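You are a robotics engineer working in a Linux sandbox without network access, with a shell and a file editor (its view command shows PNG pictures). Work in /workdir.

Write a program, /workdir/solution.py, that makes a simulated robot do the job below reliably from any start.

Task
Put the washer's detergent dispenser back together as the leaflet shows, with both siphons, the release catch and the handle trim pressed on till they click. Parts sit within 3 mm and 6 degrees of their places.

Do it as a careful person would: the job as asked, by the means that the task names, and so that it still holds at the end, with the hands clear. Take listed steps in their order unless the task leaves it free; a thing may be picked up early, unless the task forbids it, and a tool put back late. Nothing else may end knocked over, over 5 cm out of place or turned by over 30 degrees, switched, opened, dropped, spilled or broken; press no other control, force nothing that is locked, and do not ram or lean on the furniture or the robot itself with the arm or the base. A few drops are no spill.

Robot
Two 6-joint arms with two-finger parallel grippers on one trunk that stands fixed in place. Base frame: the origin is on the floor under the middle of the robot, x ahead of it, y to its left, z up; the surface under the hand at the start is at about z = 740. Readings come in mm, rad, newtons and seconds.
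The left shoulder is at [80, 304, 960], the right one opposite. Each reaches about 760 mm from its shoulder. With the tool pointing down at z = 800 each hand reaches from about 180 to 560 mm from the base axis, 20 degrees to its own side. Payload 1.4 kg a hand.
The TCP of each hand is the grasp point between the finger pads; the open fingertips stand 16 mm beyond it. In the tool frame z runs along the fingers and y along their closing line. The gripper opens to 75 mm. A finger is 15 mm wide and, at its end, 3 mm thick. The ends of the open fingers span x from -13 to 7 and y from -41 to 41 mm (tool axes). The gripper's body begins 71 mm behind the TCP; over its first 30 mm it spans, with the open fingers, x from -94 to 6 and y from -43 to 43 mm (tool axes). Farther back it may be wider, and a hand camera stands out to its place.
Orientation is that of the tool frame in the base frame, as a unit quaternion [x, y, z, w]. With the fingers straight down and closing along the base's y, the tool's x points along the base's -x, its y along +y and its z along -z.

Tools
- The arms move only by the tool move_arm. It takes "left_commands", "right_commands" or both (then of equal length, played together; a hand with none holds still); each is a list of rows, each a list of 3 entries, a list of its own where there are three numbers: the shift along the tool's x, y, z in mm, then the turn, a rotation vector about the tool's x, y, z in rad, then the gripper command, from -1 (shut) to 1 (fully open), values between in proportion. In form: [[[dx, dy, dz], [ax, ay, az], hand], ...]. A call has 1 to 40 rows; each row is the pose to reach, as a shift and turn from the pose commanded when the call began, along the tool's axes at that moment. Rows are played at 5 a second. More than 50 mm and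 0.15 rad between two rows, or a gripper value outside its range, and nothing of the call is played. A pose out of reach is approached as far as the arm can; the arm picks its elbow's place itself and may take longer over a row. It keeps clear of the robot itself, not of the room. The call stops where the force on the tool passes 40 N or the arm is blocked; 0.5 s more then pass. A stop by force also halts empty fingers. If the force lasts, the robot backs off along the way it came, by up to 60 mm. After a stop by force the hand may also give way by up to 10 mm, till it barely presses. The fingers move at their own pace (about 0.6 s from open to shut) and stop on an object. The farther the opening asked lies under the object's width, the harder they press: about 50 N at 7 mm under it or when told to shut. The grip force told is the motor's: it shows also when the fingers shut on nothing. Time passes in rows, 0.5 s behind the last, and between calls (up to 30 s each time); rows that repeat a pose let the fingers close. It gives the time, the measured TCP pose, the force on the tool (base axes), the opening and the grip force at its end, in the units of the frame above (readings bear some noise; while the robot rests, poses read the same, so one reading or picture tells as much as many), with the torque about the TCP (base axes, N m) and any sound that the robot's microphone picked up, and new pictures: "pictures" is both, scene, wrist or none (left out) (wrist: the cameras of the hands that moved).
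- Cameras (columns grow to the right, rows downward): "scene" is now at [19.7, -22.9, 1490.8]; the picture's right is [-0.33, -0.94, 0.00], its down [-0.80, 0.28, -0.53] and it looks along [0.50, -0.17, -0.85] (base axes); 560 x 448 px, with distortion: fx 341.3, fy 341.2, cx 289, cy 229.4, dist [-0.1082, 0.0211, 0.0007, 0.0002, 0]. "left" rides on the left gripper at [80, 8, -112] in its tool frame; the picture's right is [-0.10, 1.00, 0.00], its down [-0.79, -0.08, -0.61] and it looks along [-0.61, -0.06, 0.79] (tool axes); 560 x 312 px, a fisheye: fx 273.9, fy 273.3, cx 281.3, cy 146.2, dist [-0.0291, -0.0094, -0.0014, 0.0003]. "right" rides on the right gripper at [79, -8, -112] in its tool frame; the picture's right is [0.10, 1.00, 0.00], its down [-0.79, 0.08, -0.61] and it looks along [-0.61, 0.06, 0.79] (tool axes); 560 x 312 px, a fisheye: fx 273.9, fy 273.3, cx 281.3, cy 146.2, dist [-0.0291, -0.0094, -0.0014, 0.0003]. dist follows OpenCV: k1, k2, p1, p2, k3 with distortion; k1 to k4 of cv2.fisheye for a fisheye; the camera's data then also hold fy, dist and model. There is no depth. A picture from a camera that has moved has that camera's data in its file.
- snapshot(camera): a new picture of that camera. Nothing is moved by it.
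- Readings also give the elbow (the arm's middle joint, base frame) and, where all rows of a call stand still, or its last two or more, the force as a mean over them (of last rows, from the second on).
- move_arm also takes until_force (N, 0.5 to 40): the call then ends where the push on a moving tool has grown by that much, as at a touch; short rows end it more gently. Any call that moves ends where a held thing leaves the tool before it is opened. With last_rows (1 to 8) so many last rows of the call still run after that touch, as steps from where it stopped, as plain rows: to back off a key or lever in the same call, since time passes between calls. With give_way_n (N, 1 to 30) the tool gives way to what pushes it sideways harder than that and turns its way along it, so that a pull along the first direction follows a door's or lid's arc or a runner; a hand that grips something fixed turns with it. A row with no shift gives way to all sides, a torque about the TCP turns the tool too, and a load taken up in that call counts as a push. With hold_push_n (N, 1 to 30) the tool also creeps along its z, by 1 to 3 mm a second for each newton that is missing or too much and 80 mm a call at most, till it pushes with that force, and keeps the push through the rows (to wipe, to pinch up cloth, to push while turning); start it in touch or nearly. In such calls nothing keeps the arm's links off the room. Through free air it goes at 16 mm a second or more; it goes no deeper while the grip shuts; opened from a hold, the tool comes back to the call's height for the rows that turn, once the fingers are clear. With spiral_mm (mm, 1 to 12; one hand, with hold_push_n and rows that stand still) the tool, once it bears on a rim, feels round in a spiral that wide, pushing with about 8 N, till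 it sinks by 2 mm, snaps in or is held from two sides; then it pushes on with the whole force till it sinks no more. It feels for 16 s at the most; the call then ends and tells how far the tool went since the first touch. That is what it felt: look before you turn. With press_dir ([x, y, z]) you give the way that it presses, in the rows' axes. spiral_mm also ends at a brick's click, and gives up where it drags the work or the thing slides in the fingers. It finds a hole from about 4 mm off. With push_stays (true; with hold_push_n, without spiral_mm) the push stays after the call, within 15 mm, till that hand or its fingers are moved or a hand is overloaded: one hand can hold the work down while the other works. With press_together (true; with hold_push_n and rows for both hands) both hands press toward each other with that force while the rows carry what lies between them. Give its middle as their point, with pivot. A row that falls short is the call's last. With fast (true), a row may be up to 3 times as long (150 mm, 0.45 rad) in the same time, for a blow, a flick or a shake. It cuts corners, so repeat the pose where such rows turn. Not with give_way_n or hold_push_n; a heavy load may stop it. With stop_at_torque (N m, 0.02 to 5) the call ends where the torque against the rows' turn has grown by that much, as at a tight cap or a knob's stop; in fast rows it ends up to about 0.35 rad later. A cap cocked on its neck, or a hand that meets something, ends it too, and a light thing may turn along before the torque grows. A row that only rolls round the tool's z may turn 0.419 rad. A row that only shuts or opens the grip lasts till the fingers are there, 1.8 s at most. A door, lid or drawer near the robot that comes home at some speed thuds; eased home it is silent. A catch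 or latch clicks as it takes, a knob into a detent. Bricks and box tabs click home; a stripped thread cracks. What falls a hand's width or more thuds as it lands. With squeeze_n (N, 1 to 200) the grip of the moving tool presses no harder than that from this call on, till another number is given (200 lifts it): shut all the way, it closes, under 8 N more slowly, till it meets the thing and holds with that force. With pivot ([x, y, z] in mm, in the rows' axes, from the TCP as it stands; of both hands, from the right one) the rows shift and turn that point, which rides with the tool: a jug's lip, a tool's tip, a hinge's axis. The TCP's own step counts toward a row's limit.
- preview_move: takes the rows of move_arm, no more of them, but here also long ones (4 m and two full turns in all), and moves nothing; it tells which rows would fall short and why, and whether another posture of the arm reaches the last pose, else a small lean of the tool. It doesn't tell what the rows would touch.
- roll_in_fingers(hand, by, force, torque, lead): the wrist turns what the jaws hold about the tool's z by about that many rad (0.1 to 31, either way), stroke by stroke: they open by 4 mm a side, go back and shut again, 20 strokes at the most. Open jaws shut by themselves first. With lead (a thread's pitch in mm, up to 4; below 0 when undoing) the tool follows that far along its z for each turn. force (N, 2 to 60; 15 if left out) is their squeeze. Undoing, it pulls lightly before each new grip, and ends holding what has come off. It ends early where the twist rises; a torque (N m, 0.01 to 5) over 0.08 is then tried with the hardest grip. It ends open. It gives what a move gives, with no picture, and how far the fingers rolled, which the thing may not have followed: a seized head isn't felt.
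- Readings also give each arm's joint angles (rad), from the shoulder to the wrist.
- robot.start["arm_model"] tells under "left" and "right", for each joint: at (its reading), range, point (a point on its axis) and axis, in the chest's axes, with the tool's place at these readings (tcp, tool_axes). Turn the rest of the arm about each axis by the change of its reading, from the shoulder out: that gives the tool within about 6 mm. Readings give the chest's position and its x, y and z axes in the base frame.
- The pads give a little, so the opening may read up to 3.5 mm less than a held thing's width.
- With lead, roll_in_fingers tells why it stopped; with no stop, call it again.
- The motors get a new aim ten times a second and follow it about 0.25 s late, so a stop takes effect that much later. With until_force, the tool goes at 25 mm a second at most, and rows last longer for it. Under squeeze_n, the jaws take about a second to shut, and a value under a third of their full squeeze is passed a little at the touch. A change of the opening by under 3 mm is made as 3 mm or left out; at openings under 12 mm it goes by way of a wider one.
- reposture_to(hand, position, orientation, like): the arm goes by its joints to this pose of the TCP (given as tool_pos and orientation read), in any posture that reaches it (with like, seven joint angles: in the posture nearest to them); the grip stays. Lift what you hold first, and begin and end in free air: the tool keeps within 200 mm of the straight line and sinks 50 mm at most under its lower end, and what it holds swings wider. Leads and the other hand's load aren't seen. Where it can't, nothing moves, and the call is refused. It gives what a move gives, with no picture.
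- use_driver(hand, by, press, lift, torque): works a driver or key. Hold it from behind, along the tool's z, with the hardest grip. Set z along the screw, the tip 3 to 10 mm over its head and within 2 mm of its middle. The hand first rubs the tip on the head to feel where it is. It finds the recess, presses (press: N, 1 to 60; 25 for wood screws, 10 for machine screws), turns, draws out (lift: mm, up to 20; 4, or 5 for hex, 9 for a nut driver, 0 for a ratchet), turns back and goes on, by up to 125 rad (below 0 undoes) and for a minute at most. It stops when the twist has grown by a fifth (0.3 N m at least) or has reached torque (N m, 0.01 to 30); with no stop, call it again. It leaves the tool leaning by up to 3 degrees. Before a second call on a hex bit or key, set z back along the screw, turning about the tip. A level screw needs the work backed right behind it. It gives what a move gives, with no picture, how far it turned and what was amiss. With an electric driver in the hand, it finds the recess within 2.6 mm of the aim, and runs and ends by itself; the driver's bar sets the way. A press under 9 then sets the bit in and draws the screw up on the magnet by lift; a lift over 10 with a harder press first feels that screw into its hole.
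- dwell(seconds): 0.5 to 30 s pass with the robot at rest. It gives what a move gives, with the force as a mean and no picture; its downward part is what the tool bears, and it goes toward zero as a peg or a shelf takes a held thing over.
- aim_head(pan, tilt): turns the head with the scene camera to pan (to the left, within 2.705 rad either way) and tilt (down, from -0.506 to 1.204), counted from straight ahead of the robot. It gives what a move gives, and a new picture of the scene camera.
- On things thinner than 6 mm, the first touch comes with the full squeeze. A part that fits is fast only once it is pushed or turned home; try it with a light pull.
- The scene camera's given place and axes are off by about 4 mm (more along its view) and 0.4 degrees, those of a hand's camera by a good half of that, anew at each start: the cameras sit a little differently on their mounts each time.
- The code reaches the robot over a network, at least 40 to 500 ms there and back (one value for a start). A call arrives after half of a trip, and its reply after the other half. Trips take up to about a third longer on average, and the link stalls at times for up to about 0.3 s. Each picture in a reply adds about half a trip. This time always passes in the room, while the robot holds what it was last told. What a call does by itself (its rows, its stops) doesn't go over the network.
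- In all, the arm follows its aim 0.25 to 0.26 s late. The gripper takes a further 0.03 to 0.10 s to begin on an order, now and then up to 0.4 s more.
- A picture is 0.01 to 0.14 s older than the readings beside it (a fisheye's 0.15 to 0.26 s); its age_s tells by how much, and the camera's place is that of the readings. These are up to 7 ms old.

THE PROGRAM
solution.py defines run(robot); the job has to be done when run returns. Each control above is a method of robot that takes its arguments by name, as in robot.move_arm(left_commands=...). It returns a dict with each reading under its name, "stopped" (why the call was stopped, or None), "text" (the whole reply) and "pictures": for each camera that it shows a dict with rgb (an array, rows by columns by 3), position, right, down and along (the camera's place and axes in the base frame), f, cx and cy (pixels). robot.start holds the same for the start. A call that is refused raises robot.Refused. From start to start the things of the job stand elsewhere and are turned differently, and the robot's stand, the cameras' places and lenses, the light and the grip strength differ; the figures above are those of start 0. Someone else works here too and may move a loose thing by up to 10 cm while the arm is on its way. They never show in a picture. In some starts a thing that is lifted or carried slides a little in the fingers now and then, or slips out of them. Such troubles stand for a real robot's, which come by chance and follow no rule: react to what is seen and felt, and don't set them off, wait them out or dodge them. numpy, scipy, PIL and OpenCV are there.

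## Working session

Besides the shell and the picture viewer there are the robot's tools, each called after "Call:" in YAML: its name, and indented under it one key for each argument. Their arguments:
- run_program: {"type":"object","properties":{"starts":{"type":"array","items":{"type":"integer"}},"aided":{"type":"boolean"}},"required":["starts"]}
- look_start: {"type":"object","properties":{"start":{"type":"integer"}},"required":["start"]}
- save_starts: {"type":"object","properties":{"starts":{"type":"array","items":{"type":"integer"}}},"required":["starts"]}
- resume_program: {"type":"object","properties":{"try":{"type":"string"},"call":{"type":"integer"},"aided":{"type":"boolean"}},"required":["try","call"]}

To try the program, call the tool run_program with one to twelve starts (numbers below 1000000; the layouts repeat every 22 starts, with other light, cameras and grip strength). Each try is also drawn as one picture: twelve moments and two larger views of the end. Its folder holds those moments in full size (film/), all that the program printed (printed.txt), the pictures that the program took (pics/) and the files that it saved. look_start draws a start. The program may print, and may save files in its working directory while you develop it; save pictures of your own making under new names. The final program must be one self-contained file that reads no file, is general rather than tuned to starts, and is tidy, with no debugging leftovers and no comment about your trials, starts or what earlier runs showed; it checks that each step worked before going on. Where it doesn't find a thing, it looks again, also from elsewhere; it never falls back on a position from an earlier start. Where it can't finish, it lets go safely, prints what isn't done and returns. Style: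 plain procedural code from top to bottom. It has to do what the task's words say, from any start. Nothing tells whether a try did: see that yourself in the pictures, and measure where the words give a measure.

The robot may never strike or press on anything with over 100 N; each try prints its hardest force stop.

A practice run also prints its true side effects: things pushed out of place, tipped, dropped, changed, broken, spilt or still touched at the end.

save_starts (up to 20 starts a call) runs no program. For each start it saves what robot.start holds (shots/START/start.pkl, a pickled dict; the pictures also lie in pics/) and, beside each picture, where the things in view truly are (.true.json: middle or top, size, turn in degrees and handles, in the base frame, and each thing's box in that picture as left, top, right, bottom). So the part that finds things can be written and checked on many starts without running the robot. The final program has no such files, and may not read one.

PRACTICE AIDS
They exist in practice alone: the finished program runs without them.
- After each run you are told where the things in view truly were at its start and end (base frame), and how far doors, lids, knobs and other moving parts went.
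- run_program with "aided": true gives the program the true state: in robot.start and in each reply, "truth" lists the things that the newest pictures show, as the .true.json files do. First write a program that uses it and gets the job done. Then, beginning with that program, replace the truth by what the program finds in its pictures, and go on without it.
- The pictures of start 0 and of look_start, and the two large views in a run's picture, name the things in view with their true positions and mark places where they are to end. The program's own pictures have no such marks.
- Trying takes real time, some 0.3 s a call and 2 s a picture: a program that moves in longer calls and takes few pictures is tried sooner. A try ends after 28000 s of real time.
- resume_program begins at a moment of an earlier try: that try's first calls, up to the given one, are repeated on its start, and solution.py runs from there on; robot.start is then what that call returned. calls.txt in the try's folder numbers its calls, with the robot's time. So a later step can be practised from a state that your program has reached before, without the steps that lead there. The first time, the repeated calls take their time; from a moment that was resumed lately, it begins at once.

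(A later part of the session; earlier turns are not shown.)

```bash
cd /workdir && cat src/p5*.py src/p6*.py
```

```text
# ---------------------------------------------------------------- keeping track of things

places = {}
seated = {}
# The filter's state: the drift of each arm and the pose of each landmark.
OWN = {'left': slice(0, 9), 'right': slice(9, 18), 'dispenser': slice(18, 24), 'rest': slice(24, 30)}
landmarks = {}
doubt = np.zeros((30, 30))


def wake(robot):
    note(robot.start)
    for hand, state in hands.items():
        state.update(aim=state['read'], opening=75.0, load=None, grip=None, clicked=False, looks=0, drift=np.zeros(9))
        state.update(camera=inv(state['read']) @ make_view(robot.start['pictures'][hand])['pose'], mount_known=spread(2.5, 0.01))
        q = joints_for(hand, pose(arm_base(hand) + (380, 0, -130), DOWN))[0]
        levers = np.array([(tool_for(hand, q + nudge) - tool_for(hand, q))[:3, 3] / 1e-4 for nudge in np.eye(6) * 1e-4]).T
        causes = np.block([[np.eye(6), np.zeros((6, 3))], [-levers, np.eye(3)]]) * np.r_[[1.3 * DEG] * 6, [3.0] * 3]
        doubt[OWN[hand], OWN[hand]] = causes @ causes.T


def place(name, T):
    places[name] = T
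    if name == 'dispenser':
        places.update({part: T @ seat for part, seat in seated.items()})


def middle_of(name):
    return apply(places[name], SHAPE[name]['middle'])


def find_mount(hand, view):
    """Corrects the camera's place on the hand by the outline of the open fingers."""
    state = hands[hand]
    prior = inv(state['camera'])
    T, fit, told = refine(view, 'fingers', prior, prior, state['mount_known'], (12, 10, 7, 5, 3, 2, 1.5))
    if fit > 0.6:
        state['camera'], state['mount_known'] = inv(T), state['mount_known'] + told


def hand_view(robot, hand, reply):
    """The picture of the hand's camera, with its true pose and with the gripper as a screen."""
    state = hands[hand]
    if hand not in reply.get('pictures', {}):
        reply = robot.snapshot(camera=hand)
    view = make_view(reply['pictures'][hand])
    if state['width'] > 74.5 and state['mount_known'][2, 2] < 3:
        find_mount(hand, view)
    view.update(hand=hand, pose=tool(hand) @ state['camera'], gripper=gripper_screens(state['camera'], state['width']))
    if state['load']:
        place(state['load'], tool(hand) @ state['held'])
    return view


def set_screens(view, name):
    """Makes everything but the named thing a screen in this view."""
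    view['screens'] = list(view.get('gripper', []))
    for other, T in places.items():
        if other != name:
            view['screens'].append(('boxes', inv(T) @ view['pose'], SHAPE[other]['opaque']))


def best_fit(view, name, guesses, frame, reach, millimetres, degrees):
    """The best fit within reach mm of guesses that are sure to so many mm and degrees in a frame.

    Gives the pose, how well it fits and what the picture tells of it.
    """
    to_camera = inv(view['pose'])
    guesses, frame = [to_camera @ T for T in guesses], to_camera @ frame
    pixels = reach * view['f'] / np.linalg.norm(apply(guesses[0], SHAPE[name]['middle']))
    fits = [(guesses[0], 0.0, np.zeros((6, 6)))]
    for _, T, guess in search(view, name, guesses, spread(millimetres, 1, frame)[:3, :3], pixels, 1.0 + pixels / 20)[:3]:
        fits.append(refine(view, name, T, guess, spread(millimetres, degrees, inv(guess) @ frame)))
        if fits[-1][1] > 0.85:
            break
    T, fit, told = max(fits, key=lambda item: item[1])
    return view['pose'] @ T, fit, told


def see(view, name, reach=6.0, turns=(0,), loose=1.0, enough=0.5):
    """Looks for a thing that rests near its known place; notes the place and gives how well it fits."""
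    set_screens(view, name)
    guesses = [turned(places[name], Z * angle * DEG, middle_of(name)) for angle in turns]
    T, fit, view['told'] = best_fit(view, name, guesses, pose(middle_of(name)), reach,
                                    np.array((2.5, 2.5, 1.5)) * loose, (0.6 * loose, 0.6 * loose, 5))
    if fit > enough:
        place(name, T)
    return fit


def see_load(view):
    """Measures how the held thing sits in the fingers; gives how well it fits."""
    state, now = hands[view['hand']], tool(view['hand'])
    name, grip, to_camera = state['load'], state['grip'], inv(state['camera'])
    set_screens(view, name)
    firm = spread((0.6, 0.5, 1.5), (0.5, 0.7, 0.5), inv(grip))
    T, fit, _ = refine(view, name, to_camera @ state['held'], to_camera @ grip, firm, (4, 3, 2, 2, 1.5))
    T = view['pose'] @ T
    if fit < 0.6:
        guesses = [now @ pose(axes=turn(Y * angle * DEG)) @ grip for angle in range(-30, 31, 5)]
        slid, better, _ = best_fit(view, name, guesses, now, 12, (1.5, 0.6, 3), (0.8, 3, 0.8))
        LOG('    slid? %.2f %.2f' % (fit, better), fmt(inv(now) @ slid @ inv(grip)))  # DEV
        if better > max(fit + 0.3, 0.7):
            T, fit, state['grip'] = slid, better, inv(now) @ slid
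    if fit > 0.45:
        state['held'] = inv(now) @ T
    place(name, now @ state['held'])
    return fit


def learn_drift(view, name):
    """One step of a Kalman filter that learns the joints' errors from a landmark that has just been seen."""
    hand, own, T = view['hand'], OWN[name], places[name]
    state, seen = hands[hand], inv(view['pose']) @ T
    off = to_step(inv(landmarks[name]) @ T) if name in landmarks else np.full(6, np.inf)
    if np.linalg.norm(off[:2]) > (20 if state['looks'] < 2 else 9) or abs(off[5]) > 6 * DEG:
        mat = 1.5 * (name == 'dispenser')
        landmarks[name] = pose((*T[:2, 3], TABLE_Z + mat), turn(aligning(T[:3, 2], Z)) @ T[:3, :3])
        doubt[own], doubt[:, own] = 0, 0
        doubt[own, own] = inv(spread((30, 30, 0.5 + mat), (0.2 + mat / 4, 0.2 + mat / 4, 10)))

    def miss(change):
        camera = true_pose_at(hand, state['read'], state['drift'] + change[OWN[hand]]) @ state['camera']
        return to_step(inv(landmarks[name] @ to_pose(change[own])) @ camera @ seen)

    base = miss(np.zeros(30))
    rates = np.stack([(miss(nudge) - base) / 1e-4 for nudge in np.eye(30) * 1e-4], 1)
    noise = inv(view['told'] + spread(50, 20)) + inv(spread(1.5, 0.3))
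    gain = doubt @ rates.T @ inv(rates @ doubt @ rates.T + noise)
    change = -gain @ base
    doubt[:] -= gain @ rates @ doubt
    for side in hands:
        hands[side]['drift'] = hands[side]['drift'] + change[OWN[side]]
    for mark in landmarks:
        landmarks[mark] = landmarks[mark] @ to_pose(change[OWN[mark]])
    state['looks'] += 1
    view['pose'] = tool(hand) @ state['camera']
    place(name, view['pose'] @ seen)


def see_landmarks(view):
    """Learns from the dispenser and the slotted rest where they are near and in good sight."""
    rough = hands[view['hand']]['looks'] == 0
    for name in ('dispenser', 'rest'):
        if name in places and np.linalg.norm(middle_of(name) - view['pose'][:3, 3]) < 330:
            set_screens(view, name)
            if outline(view, name, inv(view['pose']) @ places[name])[4] > 0.4:
                if see(view, name, 30 if rough else 14, (-4, 0, 4), 6 if rough else 3, 0.75) > 0.75:
                    learn_drift(view, name)


# ---------------------------------------------------------------- the room

CELL, MAP_CORNER, MAP_SHAPE = 2.0, np.array([-100.0, -900.0]), (620, 900)
GRID = np.dstack([*(np.indices(MAP_SHAPE) * CELL + MAP_CORNER[:, None, None] + CELL / 2), np.full(MAP_SHAPE, TABLE_Z)])
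room = {'bare': np.zeros(MAP_SHAPE, bool), 'floor': np.full(MAP_SHAPE, TABLE_Z + 160, np.float32)}


def cells(points):
    index = ((points[..., :2] - MAP_CORNER) / CELL).astype(int)
    return np.clip(index[..., 0], 0, MAP_SHAPE[0] - 1), np.clip(index[..., 1], 0, MAP_SHAPE[1] - 1)


def disc(radius):
    size = 2 * int(round(radius / CELL)) + 1
    return cv2.getStructuringElement(cv2.MORPH_ELLIPSE, (size, size))


def hull_of(mask):
    return cv2.fillConvexPoly(np.zeros(mask.shape, np.uint8), cv2.convexHull(cv2.findNonZero(mask.astype(np.uint8))), 1) > 0


def blue_of_table(view):
    blue = cv2.GaussianBlur(view['log'][..., 2] - view['log'][..., 0], (0, 0), 1) > 0.2
    _, labels, sizes, _ = cv2.connectedComponentsWithStats(cv2.morphologyEx(blue.astype(np.uint8), cv2.MORPH_OPEN, disc(4)))
    return labels == 1 + sizes[1:, cv2.CC_STAT_AREA].argmax()


def see_table(view):
    """Notes where the table is bare and how far it goes. Beyond it and the robot there may be walls."""
    pixels = project(view, apply(inv(view['pose']), GRID.reshape(-1, 3))).reshape(*MAP_SHAPE, 2)
    room['bare'] |= (sample(blue_of_table(view).astype(np.float32), pixels) > 0.5) & in_picture(view, pixels)
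    room['table'] = hull_of(room['bare'])
    x, y = GRID[..., 0], np.abs(GRID[..., 1])
    room['floor'] = np.where(hull_of(room['table'] | ((x < 300) & (y < 530))), TABLE_Z, 1400).astype(np.float32)
    room['floor'][(x < 160) & (y < 410)] = 895


def heights(things, floor=None):
    """The height of whatever stands on each cell."""
    top = (room['floor'] if floor is None else floor).copy()
    for name, T in things.items():
        points = apply(T, SHAPE[name]['skin'])
        np.maximum.at(top, cells(points), points[:, 2].astype(np.float32))
    return top


def resting(name, up, yaw, spot):
    """The pose of a thing that rests with its middle over a spot, on the table or on the slotted rest."""
    R, level = turn(Z * yaw) @ turn(aligning(np.array(up, float) + 1e-9 * X, Z)), TABLE_Z
    if name in PARTS and 'rest' in places and (np.abs(apply(inv(places['rest']), (*spot[:2], level))[:2]) < (100, 65)).all():
        level += 6
    middle, lowest = R @ SHAPE[name]['middle'], (SHAPE[name]['corners'] @ R[2]).min()
    return pose((spot[0] - middle[0], spot[1] - middle[1], level - lowest), R)


def settle(name):
    """Sets the place of a thing down on the nearest of its ways to rest."""
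    R = places[name][:3, :3]
    if name in SIPHONS and abs(R[2, 2]) < 0.7:
        R = np.array([Z, unit(np.cross(R[:, 2], Z)), unit(R[:, 2] * (1, 1, 0))]).T
    up = max(RESTS[name], key=lambda up: R[2] @ up)
    spin = turn(aligning(R @ up, Z)) @ R @ resting(name, up, 0, (0, 0))[:3, :3].T
    place(name, resting(name, up, np.arctan2(spin[1, 0], spin[0, 0]), middle_of(name)))


def likely_spots(view, name):
    """Points over the table where the picture shows something of the thing's colour that isn't yet known."""
    like, table = likeness(view, name), blue_of_table(view)
    weight = like.copy() if name in HUES else (~table & (like > np.median(like[table]) + 0.4)).astype(np.float32)
    known = [(T, SHAPE[other]['corners']) for other, T in places.items()
             if other != name and (other != 'rest' or name == 'handle trim') and (name not in HUES or other == 'leaflet')]
    if name in HUES and 'dispenser' in places:
        known += [(places['dispenser'], skin((x - 8, x + 8, y - 8, y + 8, low, high), 99)) for x, y, _, low, high in POSTS]
    for T, corners in known:
        cv2.fillConvexPoly(weight, cv2.convexHull(project(view, apply(inv(view['pose']) @ T, corners)).astype(np.int32)), 0)
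    width = np.sort(SHAPE[name]['size'])[1] * view['f'] / (view['pose'][2, 3] - TABLE_Z + 100)
    weight = cv2.GaussianBlur(weight * hull_of(table), (0, 0), min(width / 4, 3 if name in HUES else 8))
    level, least, spots = TABLE_Z + min(SHAPE[name]['size'][2] / 2, 130), max(0.04, 0.25 * weight.max()), []
    while weight.max() > least and len(spots) < 24:
        pixel = cv2.minMaxLoc(weight)[3]
        cv2.circle(weight, pixel, int(np.clip(width / 2, 9, 30)), 0, -1)
        ray, eye = view['pose'][:3, :3] @ rays(view, pixel), view['pose'][:3, 3]
        if ray[2] < -0.3:
            spots.append(eye + ray * (level - eye[2]) / ray[2])
    return spots


def locate(view, name, spots, reach, ups):
    """Tries every turn of the thing within reach mm of the spots; gives the best fit and its pose."""
    set_screens(view, name)
    to_camera, size = inv(view['pose']), SHAPE[name]['size'].max()
    scale = view['f'] / np.linalg.norm(spots[0] - view['pose'][:3, 3])
    step, count = np.clip(max(size / 25, reach / 20) * scale, 1.2, 6), 36 if size > 80 else 18
    guesses = [to_camera @ resting(name, up, yaw, spot) for spot in spots for up in ups for yaw in np.arange(count) * 2 * np.pi / count]
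    fits, level = [(0.0, 0.0, view['pose'] @ guesses[0])], spread((30, 30, 2), 1, to_camera)[:3, :3]
    for _, T, _ in search(view, name, guesses, level, reach * scale, step)[:8]:
        T = view['pose'] @ T
        middle = apply(T, SHAPE[name]['middle'])
        turns = [turned(T, Z * angle / count, middle) for angle in (-2, 0, 2)]
        T, fit, _ = best_fit(view, name, turns, pose(middle), 6 / scale, (8, 8, 2), (0.8, 0.8, 5))
        fits.append((fit + sum(found[0] for found in search(view, name, [to_camera @ T], level, 0, 1.5)), fit, T))
    return max(fits, key=lambda item: item[0])[1:]


def see_room(view, names):
    """Looks for the named things in a picture that shows much of the table."""
    for name in names:
        spots, reach = likely_spots(view, name), np.clip(np.sort(SHAPE[name]['size'])[1] / 2, 14, 70)
        best = 0.5
        for ups in (RESTS[name][:1], RESTS[name][1:]):
            if spots and ups and best < 0.7:
                fit, T = locate(view, name, spots, reach, ups)
                if fit > best:
                    best, places[name] = fit + 0.1 * (fit < 0.6), T
                    settle(name)
        LOG('room', name, '%.2f' % best, middle_of(name) if name in places else None)  # DEV
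    plates = [middle_of(name) for name in PLATES if name in places]
    if 'rest' in names and 'rest' in places and plates and apply(inv(places['rest']), plates)[:, 1].mean() > 0:
        places['rest'] = places['rest'] @ HALF_TURN
```

```bash
cd /workdir && cat src/p7*.py
```

```text
# ---------------------------------------------------------------- planning

def finger_outline():
    """Points on one finger, with y counted outward from its pad."""
    points = []
    for z in (16, 12, 8, 4, 0, -4, -9, -14, -20, -26, -32, -38, -44, -50):
        back, thick = np.interp(-z, -FINGER[:, 0], FINGER[:, 1]), 2 + 0.39 * (16 - z)
        points += [(back, 0, z), (7.2, 0, z)] + [(x, thick, z) for x in np.linspace(back, 7.2, int((7.2 - back) / 9) + 2)]
    return np.array(points)


FINGER_POINTS = finger_outline()
BODY_POINTS = np.concatenate([skin((-98, 8, -52, 52, -100, -56), 22), skin((66, 96, -22, 22, -130, -98), 22),
                              skin((8, 66, -20, 20, -125, -104), 30), skin((-85, 0, -40, 40, -260, -130), 45)])
STEP_COST = 1.2
grasps = {}


def finger_points(openings):
    points = FINGER_POINTS + np.asarray(openings, float)[..., None, None] * Y / 2
    return np.concatenate([points, points * (1, -1, 1)], -2)


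def grasps_of(name):
    """All ways to hold a thing: the tool's pose in the thing's frame, the point held, the width there and a cost."""
    if name not in grasps:
        found = []
        for point, axis, width, cost in HOLDS[name]:
            for closing in (np.array(axis), -np.array(axis)):
                for angle in np.arange(-130, 131, 10):
                    R = np.array([np.cross(Z, closing), closing, -Z]).T @ turn(Y * angle * DEG)
                    for depth in (2, 4.5, 7, 10):
                        T = pose(point + R[:, 2] * (depth - 16), R)
                        points = np.concatenate([finger_points(width + 4), finger_points(width + 16), BODY_POINTS])
                        if not within(SHAPE[name]['bulk'] + (-1.2, 1.2) * 3, apply(T, points)).any():
                            found.append((T, point, width, cost + 0.03 * (10 - depth)))
        grasps[name] = dict(zip(('tool', 'point', 'width', 'cost'), map(np.array, zip(*found))))
    return grasps[name]


def obstacles(things):
    """Height maps in which the things are widened by a little and by a good margin."""
    top = heights(things)
    return cv2.dilate(top, disc(2)), cv2.dilate(top, disc(12))


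def all_but(*names):
    return {name: T for name, T in places.items() if name not in names}


def headroom(points, top):
    return (points[..., 2] - top[cells(points)]).min(-1)


def arm_cost(hand, T, lift):
    """How awkward it is for the arm to reach these tool poses and to rise from them."""
    T = shifted(T, -hands[hand]['drift'][6:])
    margin = np.minimum(joints_for(hand, T)[1], joints_for(hand, shifted(T, Z * lift))[1])
    lean = np.arccos(np.clip(-T[..., 2, 2], -1, 1))
    return np.where(margin > 0.06, (lean / (55 * DEG)) ** 2 + 1.2 * np.clip(1 - margin / 0.3, 0, 1) ** 2, np.inf)


def crowding(T, widths, maps, gaps):
    """How tight it is round the hand at these poses, and by how much the fingers can best open there."""
    costs, best = np.full(len(T), np.inf), np.zeros(len(T))
    for first in range(0, len(T), 2000):
        some = np.arange(first, min(first + 2000, len(T)))
        body = headroom(apply(T[some], BODY_POINTS), maps[1])
        some, body = some[body > 6], body[body > 6]
        for gap in gaps:
            points = apply(T[some], finger_points(np.minimum(widths[some] + gap, 75)))
            free = headroom(points, maps[0]) > 1.0
            some, body, points = some[free], body[free], points[free]
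            costs[some] = 0.4 * (headroom(points, maps[1]) < 0) + 0.5 * np.clip(1 - body / 25, 0, 1) + 0.05 * (gaps[-1] - gap)
            best[some] = gap
    return costs, best


def holding_costs(name, poses, maps, lift=45, gaps=(8, 16, 24)):
    """For each hand, pose of the thing and grasp: the cost of holding it so. Also the gap for the fingers."""
    grasp = grasps_of(name)
    ups = poses[:, 2, :3]
    at, by = np.nonzero((np.abs(ups @ grasp['tool'][:, :3, 1].T) < 0.06) & (ups @ grasp['tool'][:, :3, 2].T < -0.4))
    T = poses[at] @ grasp['tool'][by]
    arm = np.array([arm_cost(hand, T, lift) for hand in hands])
    near = np.isfinite(arm).any(0)
    costs, gap = np.full((2, len(poses), len(grasp['cost'])), np.inf, np.float32), np.zeros((len(poses), len(grasp['cost'])))
    tight, gap[at[near], by[near]] = crowding(T[near], grasp['width'][by[near]], maps, gaps)
    costs[:, at[near], by[near]] = arm[:, near] + tight + grasp['cost'][by[near]] / 2
    return costs, gap


def picking_costs(name, maps):
    """For each hand and grasp: the cost of taking the thing from its place, the tool's pose on it and the opening.

    Out at the arm's reach the fingers may meet a loose thing askew; it then turns into line as they shut.
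    """
    grasp, place = grasps_of(name), places[name]
    lift = 55 if name in PLATES else 40
    costs, gap = holding_costs(name, place[None], maps, lift)
    costs, tools, opening = costs[:, 0], np.array([grasp['tool']] * 2), np.array([grasp['width'] + gap[0]] * 2)
    T = place @ grasp['tool']
    usable = np.nonzero((np.abs(T[:, 2, 1]) < 0.06) & (T[:, 2, 2] < -0.4))[0]
    yaws, tilts = SKEWS.get(name, ((0,), (0,)))
    point, along = apply(place, grasp['point'][usable]), np.cross(T[usable, :3, 1], Z)
    for yaw, tilt in [(yaw, tilt) for yaw in yaws for tilt in tilts if yaw or tilt]:
        R = turn(Z * yaw * DEG) @ turn(along * tilt * DEG)
        askew = pose(point - (R @ point[..., None])[..., 0], R) @ T[usable]
        wide = grasp['width'][usable] + 0.5 * (abs(yaw) + abs(tilt))
        askew[:, 2, 3] += np.clip(TABLE_Z + 1.2 - apply(askew, finger_points(wide + 8))[..., 2].min(1), 0, 2.5)
        tight, gap = crowding(askew, wide, maps, (8, 16))
        for k, hand in enumerate(hands):
            cost = arm_cost(hand, askew, lift) + tight + grasp['cost'][usable] / 2 + 0.8 + (yaw / 25) ** 2 + (tilt / 18) ** 2
            better = cost < costs[k, usable]
            chosen = usable[better]
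            costs[k, chosen], tools[k, chosen], opening[k, chosen] = cost[better], inv(place) @ askew[better], (wide + gap)[better]
    return costs, tools, np.minimum(opening, 75)


def seats_of(name):
    """The poses in the dispenser's frame in which the part is home."""
    count = 12 if name in SIPHONS else 1 if name == 'front panel' else 2
    return pose(PARTS[name][0], turn(np.arange(count)[:, None] * Z * 2 * np.pi / count))


def seat_crowding(name):
    """For each seat and grasp: how tight it is round the hand in the dispenser, and the gap that the fingers can open by."""
    body, order, grasp = pose((500, 0, TABLE_Z)), list(PARTS), grasps_of(name)
    things = {other: body @ seats_of(other)[0] for other in order[:order.index(name)]}
    top = heights(dict(things, dispenser=body), np.full(MAP_SHAPE, TABLE_Z, np.float32))
    T = shifted((body @ seats_of(name)[:, None] @ grasp['tool']).reshape(-1, 4, 4), -Z * 2.5)
    costs, gap = np.full(len(T), np.inf), np.zeros(len(T))
    upright = T[:, 2, 2] < (-0.9 if PARTS[name][2] else -0.4)
    widths = np.tile(grasp['width'], len(seats_of(name)))[upright]
    costs[upright], gap[upright] = crowding(T[upright], widths, (cv2.dilate(top, disc(1)), cv2.dilate(top, disc(10))), (1, 5, 9))
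    costs[gap < 5] = np.inf
    return costs.reshape(-1, len(grasp['cost'])), gap.reshape(-1, len(grasp['cost']))


def seating_costs(name, bodies, maps):
    """For each hand, pose of the dispenser, seat and grasp: the cost of fitting the part so."""
    grasp, (tight, _) = grasps_of(name), seat_crowding(name)
    seat, by = np.nonzero(np.isfinite(tight))
    T = bodies[:, None] @ (seats_of(name)[seat] @ grasp['tool'][by])
    lean = np.arccos(np.clip(-T[..., 2, 2], -1, 1))
    blocked = np.array([headroom(apply(tools, BODY_POINTS[::3]), maps[1]) < 6 for tools in T])
    costs = []
    for hand in hands:
        out = np.linalg.norm((T[..., :3, 3] - arm_base(hand))[..., :2], axis=-1)
        cost = arm_cost(hand, T, PARTS[name][1] + 35) + tight[seat, by] + grasp['cost'][by] + (lean / (30 * DEG)) ** 2
        costs.append(np.where(blocked, np.inf, cost + PARTS[name][2] * (out / 480) ** 2))
    return np.array(costs), seat, by


def footprint(name):
    low, high = SHAPE[name]['corners'].min(0), SHAPE[name]['corners'].max(0)
    return skin(np.c_[low, high], max(12, SHAPE[name]['size'].max() / 12))


def distance_to(mask):
    return cv2.distanceTransform((~mask).astype(np.uint8), cv2.DIST_L2, 3) * CELL


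def free_poses(name, keep_clear):
    """Ways to put the part down on bare table, with a cost for being near other things."""
    space = distance_to((heights({**all_but(name), **keep_clear}) > TABLE_Z) | ~room['bare'])
    spots = [(x, y) for x in range(250, 570, 45) for y in range(-495, 500, 45) if space[cells(np.array((x, y)))] > 25]
    ups = [Y] if name in PLATES else RESTS[name][:1] if name == 'front panel' else RESTS[name]
    poses = np.array([resting(name, up, yaw, spot) for spot in spots for up in ups for yaw in np.arange(12) * np.pi / 6])
    gap = space[cells(apply(poses, footprint(name)))].min(1)
    costs = np.where(gap > 18, np.clip(1 - gap / 60, 0, 1), np.inf)
    chosen = np.random.default_rng(0).permutation(np.nonzero(np.isfinite(costs))[0])[:600]
    return poses[chosen], costs[chosen]


def cheapest_chain(pick, put, remaining, extra):
    """The first move of the cheapest chain of moves; gives its whole cost, the hand, the grasp and the pose's number.

    A chain ends at a pose for what remains to be done from there, and each pose on the way costs its extra.
    """
    for _ in range(3):
        onward = (put + (remaining + extra)[:, None]).min(1)
        remaining = np.minimum(remaining, (put + onward[:, None]).min((0, 2)) + STEP_COST)
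    total = pick[:, None] + put + (remaining + extra)[:, None]
    hand, at, by = np.unravel_index(total.argmin(), total.shape)
    return total.min(), hand, by, at


def move_of(name, picking, hand, by, goal, gap, home):
    grasp = grasps_of(name)
    return {'name': name, 'hand': list(hands)[hand], 'pick': picking[1][hand, by], 'opening': picking[2][hand, by],
            'held': grasp['tool'][by], 'point': grasp['point'][by], 'width': grasp['width'][by], 'goal': goal, 'gap': gap, 'home': home}


def plan_part(name, body, aside=None):
    """The next move that brings a part toward its seat in the dispenser at this pose, or only aside from a place."""
    maps = obstacles(all_but(name))
    picking = picking_costs(name, maps)
    seating, seat, by = seating_costs(name, body[None], obstacles(all_but('dispenser', name, *(PARTS if aside else seated))))
    direct = picking[0][:, by] + seating[:, 0]
    best, move = np.inf, None
    if not aside and np.isfinite(direct).any():
        best, (hand, k) = direct.min(), np.unravel_index(direct.argmin(), direct.shape)
        move = move_of(name, picking, hand, by[k], seats_of(name)[seat[k]], seat_crowding(name)[1][seat[k], by[k]], True)
    if best > picking[0].min() + seating.min() + STEP_COST + 0.6 or aside:
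        poses, extra = free_poses(name, aside or {})
        put, gap = holding_costs(name, poses, maps)
        remaining = (put[:, :, by] + seating).min((0, 2)) + STEP_COST
        cost, hand, grasp, at = cheapest_chain(picking[0], put, np.minimum(remaining, 50 if aside else np.inf), extra)
        if cost < best:
            best, move = cost, move_of(name, picking, hand, grasp, poses[at], gap[at, grasp], False)
    LOG('plan', name, '%.1f' % best, describe(move))  # DEV
    return move


def plan_dispenser():
    """Chooses where the dispenser is best worked on. Gives that pose, the next move toward it and the parts in its way."""
    todo = [name for name in PARTS if name not in seated]
    loose = [name for name in todo if name in places]
    fixed = obstacles(all_but('dispenser', *PARTS))
    space = distance_to((fixed[0] > TABLE_Z) | ~room['table'])
    bodies = [resting('dispenser', Z, yaw, (x, y)) for x in range(280, 500, 30) for y in range(-240, 241, 40) for yaw in np.arange(18) * np.pi / 9]
    bodies, ground = np.array([places['dispenser']] + bodies), skin((-96, 96, -112, 96, 0, 0), 12)
    fits = space[cells(apply(bodies, ground))].min(1) > 10
    bodies = bodies[fits | (np.arange(len(bodies)) == 0)]
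    work, in_way = np.zeros(len(bodies)), np.zeros((len(loose), len(bodies)), bool)
    for name in todo:
        seating, _, by = seating_costs(name, bodies, fixed)
        pick = picking_costs(name, obstacles(all_but(name)))[0] if name in places else np.zeros((2, len(grasps_of(name)['cost'])))
        easiest = np.minimum(pick.min(1), 8)
        regrasped = np.minimum(easiest + STEP_COST + 1, easiest[::-1] + STEP_COST + 2.5) + 3 * (name in PLATES)
        work += np.minimum((np.minimum(pick[:, by], regrasped[:, None])[:, None] + seating).min((0, 2)), 40)
    for k, name in enumerate(loose):
        gap = distance_to(heights({name: places[name]}, np.zeros(MAP_SHAPE, np.float32)) > 0)[cells(apply(bodies, ground))].min(1)
        in_way[k] = gap < 18
        work += 0.5 * np.clip(1 - gap / 50, 0, 1)
    in_way[:, 0] = False
    extra = np.array([4 if name == 'front panel' or name in PLATES else 1.5 for name in loose]) @ in_way
    picking = picking_costs('dispenser', obstacles(all_but('dispenser')))
    put, gap = holding_costs('dispenser', bodies, fixed)
    cost, hand, by, at = cheapest_chain(picking[0], put, work, extra + STEP_COST)
    LOG('work pose: stay %.1f move %.1f' % (work[0], cost), 'there %.1f' % work[at], [n for n, w in zip(loose, in_way[:, at]) if w])  # DEV
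    if work[0] <= cost:
        return None, []
    move = move_of('dispenser', picking, hand, by, bodies[at], gap[at, by], False)
    LOG(describe(move))  # DEV
    return move, [name for name, blocks in zip(loose, in_way[:, at]) if blocks]
```

```bash
cd /workdir && cat src/p8*.py
```

```text
# ---------------------------------------------------------------- getting about

def bulk_of(hand):
    """Points all round the hand and what it holds, in the tool's frame."""
    state = hands[hand]
    load = [apply(state['held'], footprint(state['load']))] if state['load'] else []
    return np.concatenate([finger_points(max(state['opening'], state['width'])), BODY_POINTS] + load)


def raised(hand, T, lift):
    """A pose about that much higher, drawn in and leaned as far as the arm needs."""
    if lift <= 0:
        return T
    q = joints_for(hand, shifted(T, Z * lift))[0]
    q += max(0, 0.6 - q[2]) * np.array([0, -0.5, 1, -0.5, 0, 0])
    return tool_for(hand, np.clip(q, JOINT_LOW + 0.08, JOINT_HIGH - 0.08))


def route(hand, start, end):
    """The lowest way between two poses that clears everything, and by how much it does."""
    points, load = bulk_of(hand), hands[hand]['load']
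    top, best = obstacles(all_but(load, *(seated if load == 'dispenser' else ())))[1], (-np.inf, [])
    for level in (35, 65, 95, 125, 160, 200):
        first, last = (raised(hand, T, TABLE_Z + level - apply(true_pose_at(hand, T), points)[:, 2].min()) for T in (start, end))
        across = arc(hand, first, last)
        clear = headroom(apply(np.array([true_pose_at(hand, T) for T in across]), points), top).min()
        if clear > best[0]:
            best = clear, (arc(hand, start, first) if first is not start else []) + across + (arc(hand, last, end) if last is not end else [])
        if clear > 25:
            break
    return best


def park_pose(hand):
    return pose((190, 440 * SIDE[hand], 1000), DOWN)


def go_to(robot, hand, end, pictures='none'):
    start = hands[hand]['aim']
    clear, path = route(hand, start, end)
    if clear < 15:
        for swing in (0, -0.5, 0.5):
            via = turned(pose(arm_base(hand) + (270, 0, 0), DOWN), Z * swing, arm_base(hand))
            there, back = route(hand, start, via), route(hand, via, end)
            if min(there[0], back[0]) > clear + 5:
                clear, path = min(there[0], back[0]), there[1] + back[1]
        LOG('tight route', clear)  # DEV
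    return play(robot, hand, path + [end] * 2, pictures)


def park(robot, hand):
    if np.linalg.norm((hands[hand]['aim'] - park_pose(hand))[:3, 3]) > 15:
        go_to(robot, hand, park_pose(hand))


def travel(robot, hand, target):
    """Takes the tool to a true pose in free air, with the other arm out of the way; gives the view from there."""
    park(robot, OTHER[hand])
    return hand_view(robot, hand, go_to(robot, hand, shifted(reading_for(hand, target), Z * 4), 'wrist'))


def step_to(robot, hand, target, pace=10.0):
    return hand_view(robot, hand, slide(robot, hand, target, pace, 'wrist'))


def come_again(robot, hand, target):
    """Backs off and comes down on a true pose always the same way, so that the joints' friction cancels out."""
    aim = hands[hand]['aim']
    end = aim @ inv(tool(hand)) @ target
    aside = unit(np.cross(Z, end[:3, 3] - arm_base(hand)))
    top, halfway = shifted(end, Z * 13 - 3 * aside * np.sign(aside @ places['dispenser'][:3, 1])), shifted(end, Z * 6)
    path = line(aim, top, 10) + [top] + line(top, halfway, 4) + line(halfway, end, 4) + [end]
    return hand_view(robot, hand, play(robot, hand, path, 'wrist'))


# ---------------------------------------------------------------- looking closely

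def viewpoints(hand, target, distance, unseen=()):
    """Tool poses from which the hand's camera has a point in sight, with their lines of sight and a cost."""
    camera = hands[hand]['camera']
    ray = camera[:3, :3] @ (0, -np.sin(12 * DEG), np.cos(12 * DEG))
    swing = turn(Z * np.arctan2(*(target - arm_base(hand))[1::-1]))
    R = np.array([swing @ turn(-Y * lean * DEG) @ turn(X * side * DEG) @ DOWN @ turn(Z * roll * DEG)
                  for lean in (-15, 0, 15, 30, 45) for side in (-20, 0, 20) for roll in (-90, -45, 0, 45, 90)])
    far = np.repeat(distance + np.array([0, 40, 90, 150, 230]), len(R))
    R = np.tile(R, (5, 1, 1))
    sight = R @ ray
    T = pose(target - sight * far[:, None] - R @ camera[:3, 3], R)
    clear = headroom(apply(T, np.concatenate([finger_points(75), BODY_POINTS])), obstacles(places)[1]) > 28
    hidden = headroom(target - sight[:, None] * np.arange(10, 160, 4)[:, None], obstacles(all_but(*unseen))[0]) < 5
    cost = arm_cost(hand, T, 0) + far / 150 + 2 * hidden + 1.5 * (1 + sight[:, 2])
    usable = clear & np.isfinite(cost)
    return T[usable], sight[usable], cost[usable]


def look_from(robot, hand, T):
    hands[hand]['opening'] = 75.0
    view = travel(robot, hand, T)
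    see_landmarks(view)
    return view


def calibrate(robot, hand):
    """Looks at the dispenser and the slotted rest from several postures to learn the errors of the arm's joints."""
    visited = []
    while hands[hand]['looks'] < 5 and len(visited) < 7:
        name = 'rest' if len(visited) in (2, 3) and 'rest' in places else 'dispenser'
        poses, _, cost = viewpoints(hand, middle_of(name), 220, [name, *PARTS])
        if not len(poses):
            visited.append(np.full(6, 9.0))
            continue
        joints = joints_for(hand, poses)[0]
        novelty = np.min([np.linalg.norm((joints - q) * (2, 2, 1, 1, 1.5, 0.7), axis=1) for q in visited], 0) if visited else 0
        k = np.argmin(cost - 1.5 * np.minimum(novelty, 1.3))
        visited.append(joints[k])
        view = look_from(robot, hand, poses[k])
        LOG('calib', hand, name, hands[hand]['looks'], places[name][:3, 3], hands[hand]['drift'][:6] / DEG, hands[hand]['drift'][6:])  # DEV
        SHOW(view, 'calib')  # DEV


def mouth_shows(view, name):
    """Whether the end of a siphon that faces the camera is the hollow one; gives that and the end's height in the siphon."""
    T = inv(view['pose']) @ places[name]
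    end = 35.0 * (inv(T)[2, 3] > 17.5)
    spots = [(r * np.cos(a), r * np.sin(a), end) for a in np.arange(16) * np.pi / 8 for r in (1, 2.5, 3.5, 4.5, 5.2)]
    dark, middling, bright = np.percentile(sample(view['colour'].sum(2), project(view, apply(T, spots))), (8, 50, 92))
    LOG('mouth', name, end, '%.2f' % ((bright - dark) / middling))  # DEV
    return bright - dark > 0.6 * middling, end


def inspect(robot, name):
    """Has a close look at how a loose thing lies; gives whether it was there."""
    hand = min(hands, key=lambda hand: np.linalg.norm(middle_of(name) - arm_base(hand)))
    calibrate(robot, hand)
    poses, sight, cost = viewpoints(hand, middle_of(name), 150 if SHAPE[name]['size'].max() < 150 else 215, [name])
    along = np.abs(sight @ places[name][:3, 2 if name in SIPHONS else 1])
    if name in SIPHONS or name in PLATES:
        cost += 6 * np.clip(0.6 - along, 0, 1)
    for _ in range(min(2, len(poses))):
        k = cost.argmin()
        cost += 2 * (sight @ sight[k] > 0.85)
        view = look_from(robot, hand, poses[k])
        fit, T = locate(view, name, [middle_of(name)], 25, [places[name][2, :3]])
        if fit < 0.7:
            spots = [middle_of(name)] + [spot for spot in likely_spots(view, name)[:3] if np.linalg.norm(spot - middle_of(name)) < 160]
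            fit, T = max((fit + 0.1, T), locate(view, name, spots, 30, RESTS[name]), key=lambda found: found[0])
        LOG('inspect', name, hand, '%.2f' % fit, apply(T, SHAPE[name]['middle']), T[2, :3])  # DEV
        if fit < 0.62:
            SHOW(view, 'unseen')  # DEV
            continue
        moved = np.linalg.norm(apply(T, SHAPE[name]['middle']) - middle_of(name)) > 35 or angle_between(T[:3, 2], places[name][:3, 2]) % 2.6 > 0.5
        place(name, T)
        SHOW(view, 'inspect')  # DEV
        if name in SIPHONS:
            hollow, end = mouth_shows(view, name)
            if hollow != (end == 0):
                place(name, T @ pose((0, 0, 35), turn(X * np.pi)))
        settle(name)
        if moved:
            return inspect(robot, name)
        for other in all_but(name, 'leaflet', 'dispenser', 'rest', *seated):
            if np.linalg.norm(middle_of(other) - middle_of(name)) < 60 + SHAPE[other]['size'].max() / 2:
                see(view, other, 14, (-5, 0, 5), 2, 0.7)
                settle(other)
        return True
    return False


def survey(robot, names):
    """Looks over the table for things, with the head's camera first and then with those of the hands."""
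    for hand in hands:
        park(robot, hand)
    for name in names + list(seated) * ('dispenser' in names):
        places.pop(name, None)
    for pan in (0, 0.45, -0.45):
        if any(name not in places for name in names):
            view = make_view(robot.aim_head(pan=pan, tilt=0.98)['pictures']['scene'])
            see_table(view)
            see_room(view, [name for name in names if name not in places])
            SHOW(view, 'survey')  # DEV
    for x, y in ((330, -200), (560, -200), (450, -480), (330, 200), (560, 200), (450, 450)):
        hand, missing = 'left' if y > 0 else 'right', [name for name in names if name not in places and name != 'leaflet']
        poses, _, cost = viewpoints(hand, np.array((x, y, TABLE_Z)), 300) if missing and not hands[hand]['load'] else ((), (), ())
        if len(poses):
            view = look_from(robot, hand, poses[cost.argmin()])
            see_room(view, missing)
            SHOW(view, 'sweep')  # DEV


def find(robot, name):
    """Finds out how a loose thing lies now; gives whether it was found."""
    if name in places and inspect(robot, name):
        return True
    survey(robot, [name])
    return name in places and inspect(robot, name)


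# ---------------------------------------------------------------- handling

def holds_on(hand):
    """Whether the thing is still between the fingers."""
    state = hands[hand]
    return state['width'] > max(1.0, state['gripped'] - 4)


def pick(robot, move):
    """Takes a thing up as planned, steering by the hand's camera; gives whether it is in the hand."""
    hand, name = move['hand'], move['name']
    state, anchor = hands[hand], places[name]
    calibrate(robot, hand)
    state['opening'] = move['opening']
    view = travel(robot, hand, shifted(anchor @ move['pick'], Z * 45))
    see_landmarks(view)
    for k in range(5):
        last = places[name]
        place(name, anchor)
        fit = see(view, name, 12 if k == 0 else 8, (-6, 0, 6) if k == 0 else (0,), 1, 0.4)
        if fit <= 0.4:
            place(name, last)
        target = places[name] @ move['pick']
        LOG('  pick %.2f' % fit, fmt(inv(tool(hand)) @ target), 'anchor', (places[name] - anchor)[:3, 3])  # DEV
        SHOW(view, 'pick')  # DEV
        if fit < (0.45, 0.2, 0, 0, 0)[k]:
            slide(robot, hand, shifted(tool(hand), Z * 30))
            return False
        off = (target - tool(hand))[:3, 3]
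        if k == 4 or (k > 1 and np.linalg.norm(off[:2]) < 1.8 and abs(off[2]) < 1.2):
            break
        view = step_to(robot, hand, shifted(target, Z * 18 * (k == 0))) if k < 2 else come_again(robot, hand, target)
    set_jaws(robot, hand, 0)
    seen = inv(tool(hand)) @ places[name]
    axes = turn(aligning((seen @ move['held'])[:3, 1], Y)) @ seen[:3, :3]
    grip = pose(apply(seen, move['point']) * (1, 0, 1) - axes @ move['point'], axes)
    state.update(load=name, grip=grip, held=grip, gripped=state['width'], origin=places[name])
    LOG('  shut', state['width'], fmt(grip @ move['held']))  # DEV
    landmarks.pop('rest' if name in PLATES else name, None)
    if abs(state['width'] - move['width']) < 3.5 and holds_on(hand):
        view = step_to(robot, hand, shifted(tool(hand), Z * 40))
        if holds_on(hand):
            fit = see_load(view)
            LOG('  lifted %.2f' % fit, state['width'], fmt(state['held'] @ move['held']))  # DEV
            SHOW(view, 'lifted')  # DEV
            return True
        place(name, state['origin'])
    let_go(robot, hand, move['opening'] - state['width'])
    return False


def let_go(robot, hand, gap):
    """Opens the fingers by a gap and draws the hand straight up; gives the view from there."""
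    state = hands[hand]
    set_jaws(robot, hand, min(state['width'] + gap + 1.5, 75))
    state['load'] = None
    return step_to(robot, hand, shifted(tool(hand), Z * 45))


def put_down(robot, hand, goal, gap):
    """Stands the held thing on the table at a pose."""
    state = hands[hand]
    name = state['load']
    view = travel(robot, hand, shifted(goal, Z * 30) @ inv(state['held']))
    if holds_on(hand):
        fit = see_load(view)
        LOG('  over spot %.2f' % fit, state['width'], fmt(state['held'] @ inv(state['grip'])))  # DEV
        SHOW(view, 'over')  # DEV
        slide(robot, hand, shifted(goal, Z * 16) @ inv(state['held']))
        slide(robot, hand, shifted(goal, Z * 4) @ inv(state['held']), 4)
        for _ in range(5):
            if lower(robot, hand, 5)[0] < 2:
                break
        LOG('  down', fmt(inv(goal) @ tool(hand) @ state['held']))  # DEV
        place(name, tool(hand) @ state['held'])
        lower(robot, hand, -4)
    view = let_go(robot, hand, gap)
    SHOW(view, 'put')  # DEV
    settle(name)


# ---------------------------------------------------------------- fitting

# Where a part is tried next, in mm along and across the line of sight, if it doesn't sink onto its guide.
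NUDGES = ((0, 0), (0, 0), (1.5, 0), (-1.5, 0), (0, 1.2), (0, -1.2), (3, 0), (-3, 0))


def off_seat(hand, seat):
    """How far the held part is from its seat, along the dispenser's axes."""
    return (inv(places['dispenser']) @ tool(hand) @ hands[hand]['held'] - seat)[:3, 3]


def tool_over(hand, seat, offset):
    return places['dispenser'] @ shifted(seat, offset) @ inv(hands[hand]['held'])


def can_seat(hand, seat):
    """Whether the arm and the fingers can bring the part home as it sits in the hand now."""
    state, T = hands[hand], tool_over(hand, seat, (0, 0, 0))
    clear = headroom(apply(T, finger_points(state['width'] + 3)), heights(all_but(state['load'])))
    LOG('    can seat', clear, arm_cost(hand, T, 0)) if clear < 0 else None  # DEV
    return clear > -3 and np.isfinite(arm_cost(hand, T, 0))


def see_both(view, seat, reach=4.0):
    """Measures the held part and the dispenser; gives whether both are still there."""
    hand = view['hand']
    fits = see(view, 'dispenser', reach, (-3, 0, 3) if reach > 4 else (0,), 2), see_load(view)
    LOG('  ins %.2f %.2f' % fits, off_seat(hand, seat), to_step(inv(places['dispenser'] @ seat) @ tool(hand) @ hands[hand]['held'])[3:] / DEG, 'hand', hands[hand]['width'], fmt(hands[hand]['held'] @ inv(hands[hand]['grip'])))  # DEV
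    SHOW(view, 'ins')  # DEV
    return holds_on(hand) and (fits[0] > 0.5 or (reach < 14 and see(view, 'dispenser', 14, (-4, 0, 4), 2) > 0.5))


def feel_in(robot, hand, seat, entry, stir):
    """Lowers the part lightly on its guide, stirring it if asked to; gives whether it sank onto the guide."""
    state = hands[hand]
    lower(robot, hand, off_seat(hand, seat)[2] - entry + 7)
    if stir and off_seat(hand, seat)[2] > entry - 3.5:
        angles = np.arange(1, 21) * np.pi / 4
        ring = np.c_[np.cos(angles), np.sin(angles), 0 * angles] * np.minimum(1.5 + angles / 5, 3.5)[:, None]
        play(robot, hand, [shifted(state['aim'], step) for step in ring] + [state['aim']] * 2)
    if entry - 6 < off_seat(hand, seat)[2] < entry + 2.5:
        lower(robot, hand, 4)
    LOG('  felt', off_seat(hand, seat), 'entry', entry)  # DEV
    return off_seat(hand, seat)[2] < entry - 3.8


def press(robot, hand):
    """Presses down harder and harder till the part clicks, then eases off; gives whether it clicked."""
    state = hands[hand]
    start = state['aim']
    for _ in range(10):
        if state['clicked']:
            break
        sank, reply = lower(robot, hand, 7)
        LOG('  press %.1f' % sank, np.array(reply[hand + '_force']), state['clicked'])  # DEV
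        if reply['stopped'] or reply[hand + '_force'][2] > 31:
            break
    play(robot, hand, line(state['aim'], start, 8))
    return state['clicked']


def insert(robot, hand, seat, gap):
    """Brings the held part home in the dispenser; gives whether it has been let go there."""
    state = hands[hand]
    name, (_, entry, clicks) = state['load'], PARTS[state['load']]
    standoff = -Y * 6 * (name == 'front panel')
    for attempt in range(2):
        view = travel(robot, hand, tool_over(hand, seat, standoff + Z * (entry + 25)))
        see_landmarks(view)
        if see_both(view, seat, 14):
            break
        if not holds_on(hand) or attempt:
            return False
        survey(robot, ['dispenser'])
        if 'dispenser' not in places:
            return False
    landmarks.pop('dispenser', None)
    state['clicked'] = False
    view = step_to(robot, hand, tool_over(hand, seat, standoff + Z * (entry + 4)))
    for attempt, (along, across) in enumerate(NUDGES):
        sight = (inv(places['dispenser']) @ view['pose'])[:3, 3] - seat[:3, 3] - Z * entry
        hover = along * unit(sight * (1, 1, 0)) + across * unit(np.cross(Z, sight)) + Z * (entry + 4)
        for again in range(4):
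            if not see_both(view, seat) or not can_seat(hand, seat):
                return False
            off = off_seat(hand, seat) - hover
            if again == 3 or (np.linalg.norm(off[:2]) < 0.5 + 0.2 * again and abs(off[2]) < 2):
                break
            view = come_again(robot, hand, tool_over(hand, seat, hover))
        if feel_in(robot, hand, seat, entry, attempt > 0):
            break
        # The part lies on top of its guide, which tells its height better than the picture does.
        error = off_seat(hand, seat)[2] - entry
        if abs(error) < 6 and attempt == 0:
            shift = inv(tool(hand))[:3, :3] @ places['dispenser'][:3, :3] @ sight * -error / sight[2]
            state.update(grip=shifted(state['held'], shift), held=shifted(state['held'], shift))
        view = step_to(robot, hand, tool_over(hand, seat, hover + Z * 9))
    else:
        return False
    slide(robot, hand, shifted(tool(hand), -places['dispenser'][:3, 2] * off_seat(hand, seat)[2]), 4)
    for _ in range(4):
        if lower(robot, hand, 4)[0] < 1.5:
            break
    view = hand_view(robot, hand, {})
    if not see_both(view, seat) or off_seat(hand, seat)[2] > 7 or np.linalg.norm(off_seat(hand, seat)[:2]) > 5:
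        slide(robot, hand, shifted(tool(hand), Z * (entry + 15)), 6)
        return False
    if clicks:
        press(robot, hand)
    lower(robot, hand, -5)
    let_go(robot, hand, gap)
    return True


def sits_home(view, name, seat):
    """Whether a picture shows the part on its seat; its place is noted as it is seen."""
    see(view, 'dispenser', 8, (-2, 0, 2), 2)
    place(name, places['dispenser'] @ seat)
    fit = see(view, name, 5, (0,), 0.7, 0.4)
    off = to_step(inv(places['dispenser'] @ seat) @ places[name])
    LOG('  home? %s %.2f' % (name, fit), fmt(to_pose(off)))  # DEV
    SHOW(view, 'home')  # DEV
    return fit > 0.4 and np.linalg.norm(off[:3]) < 3.5 and np.linalg.norm(off[3:5]) < 5 * DEG
```

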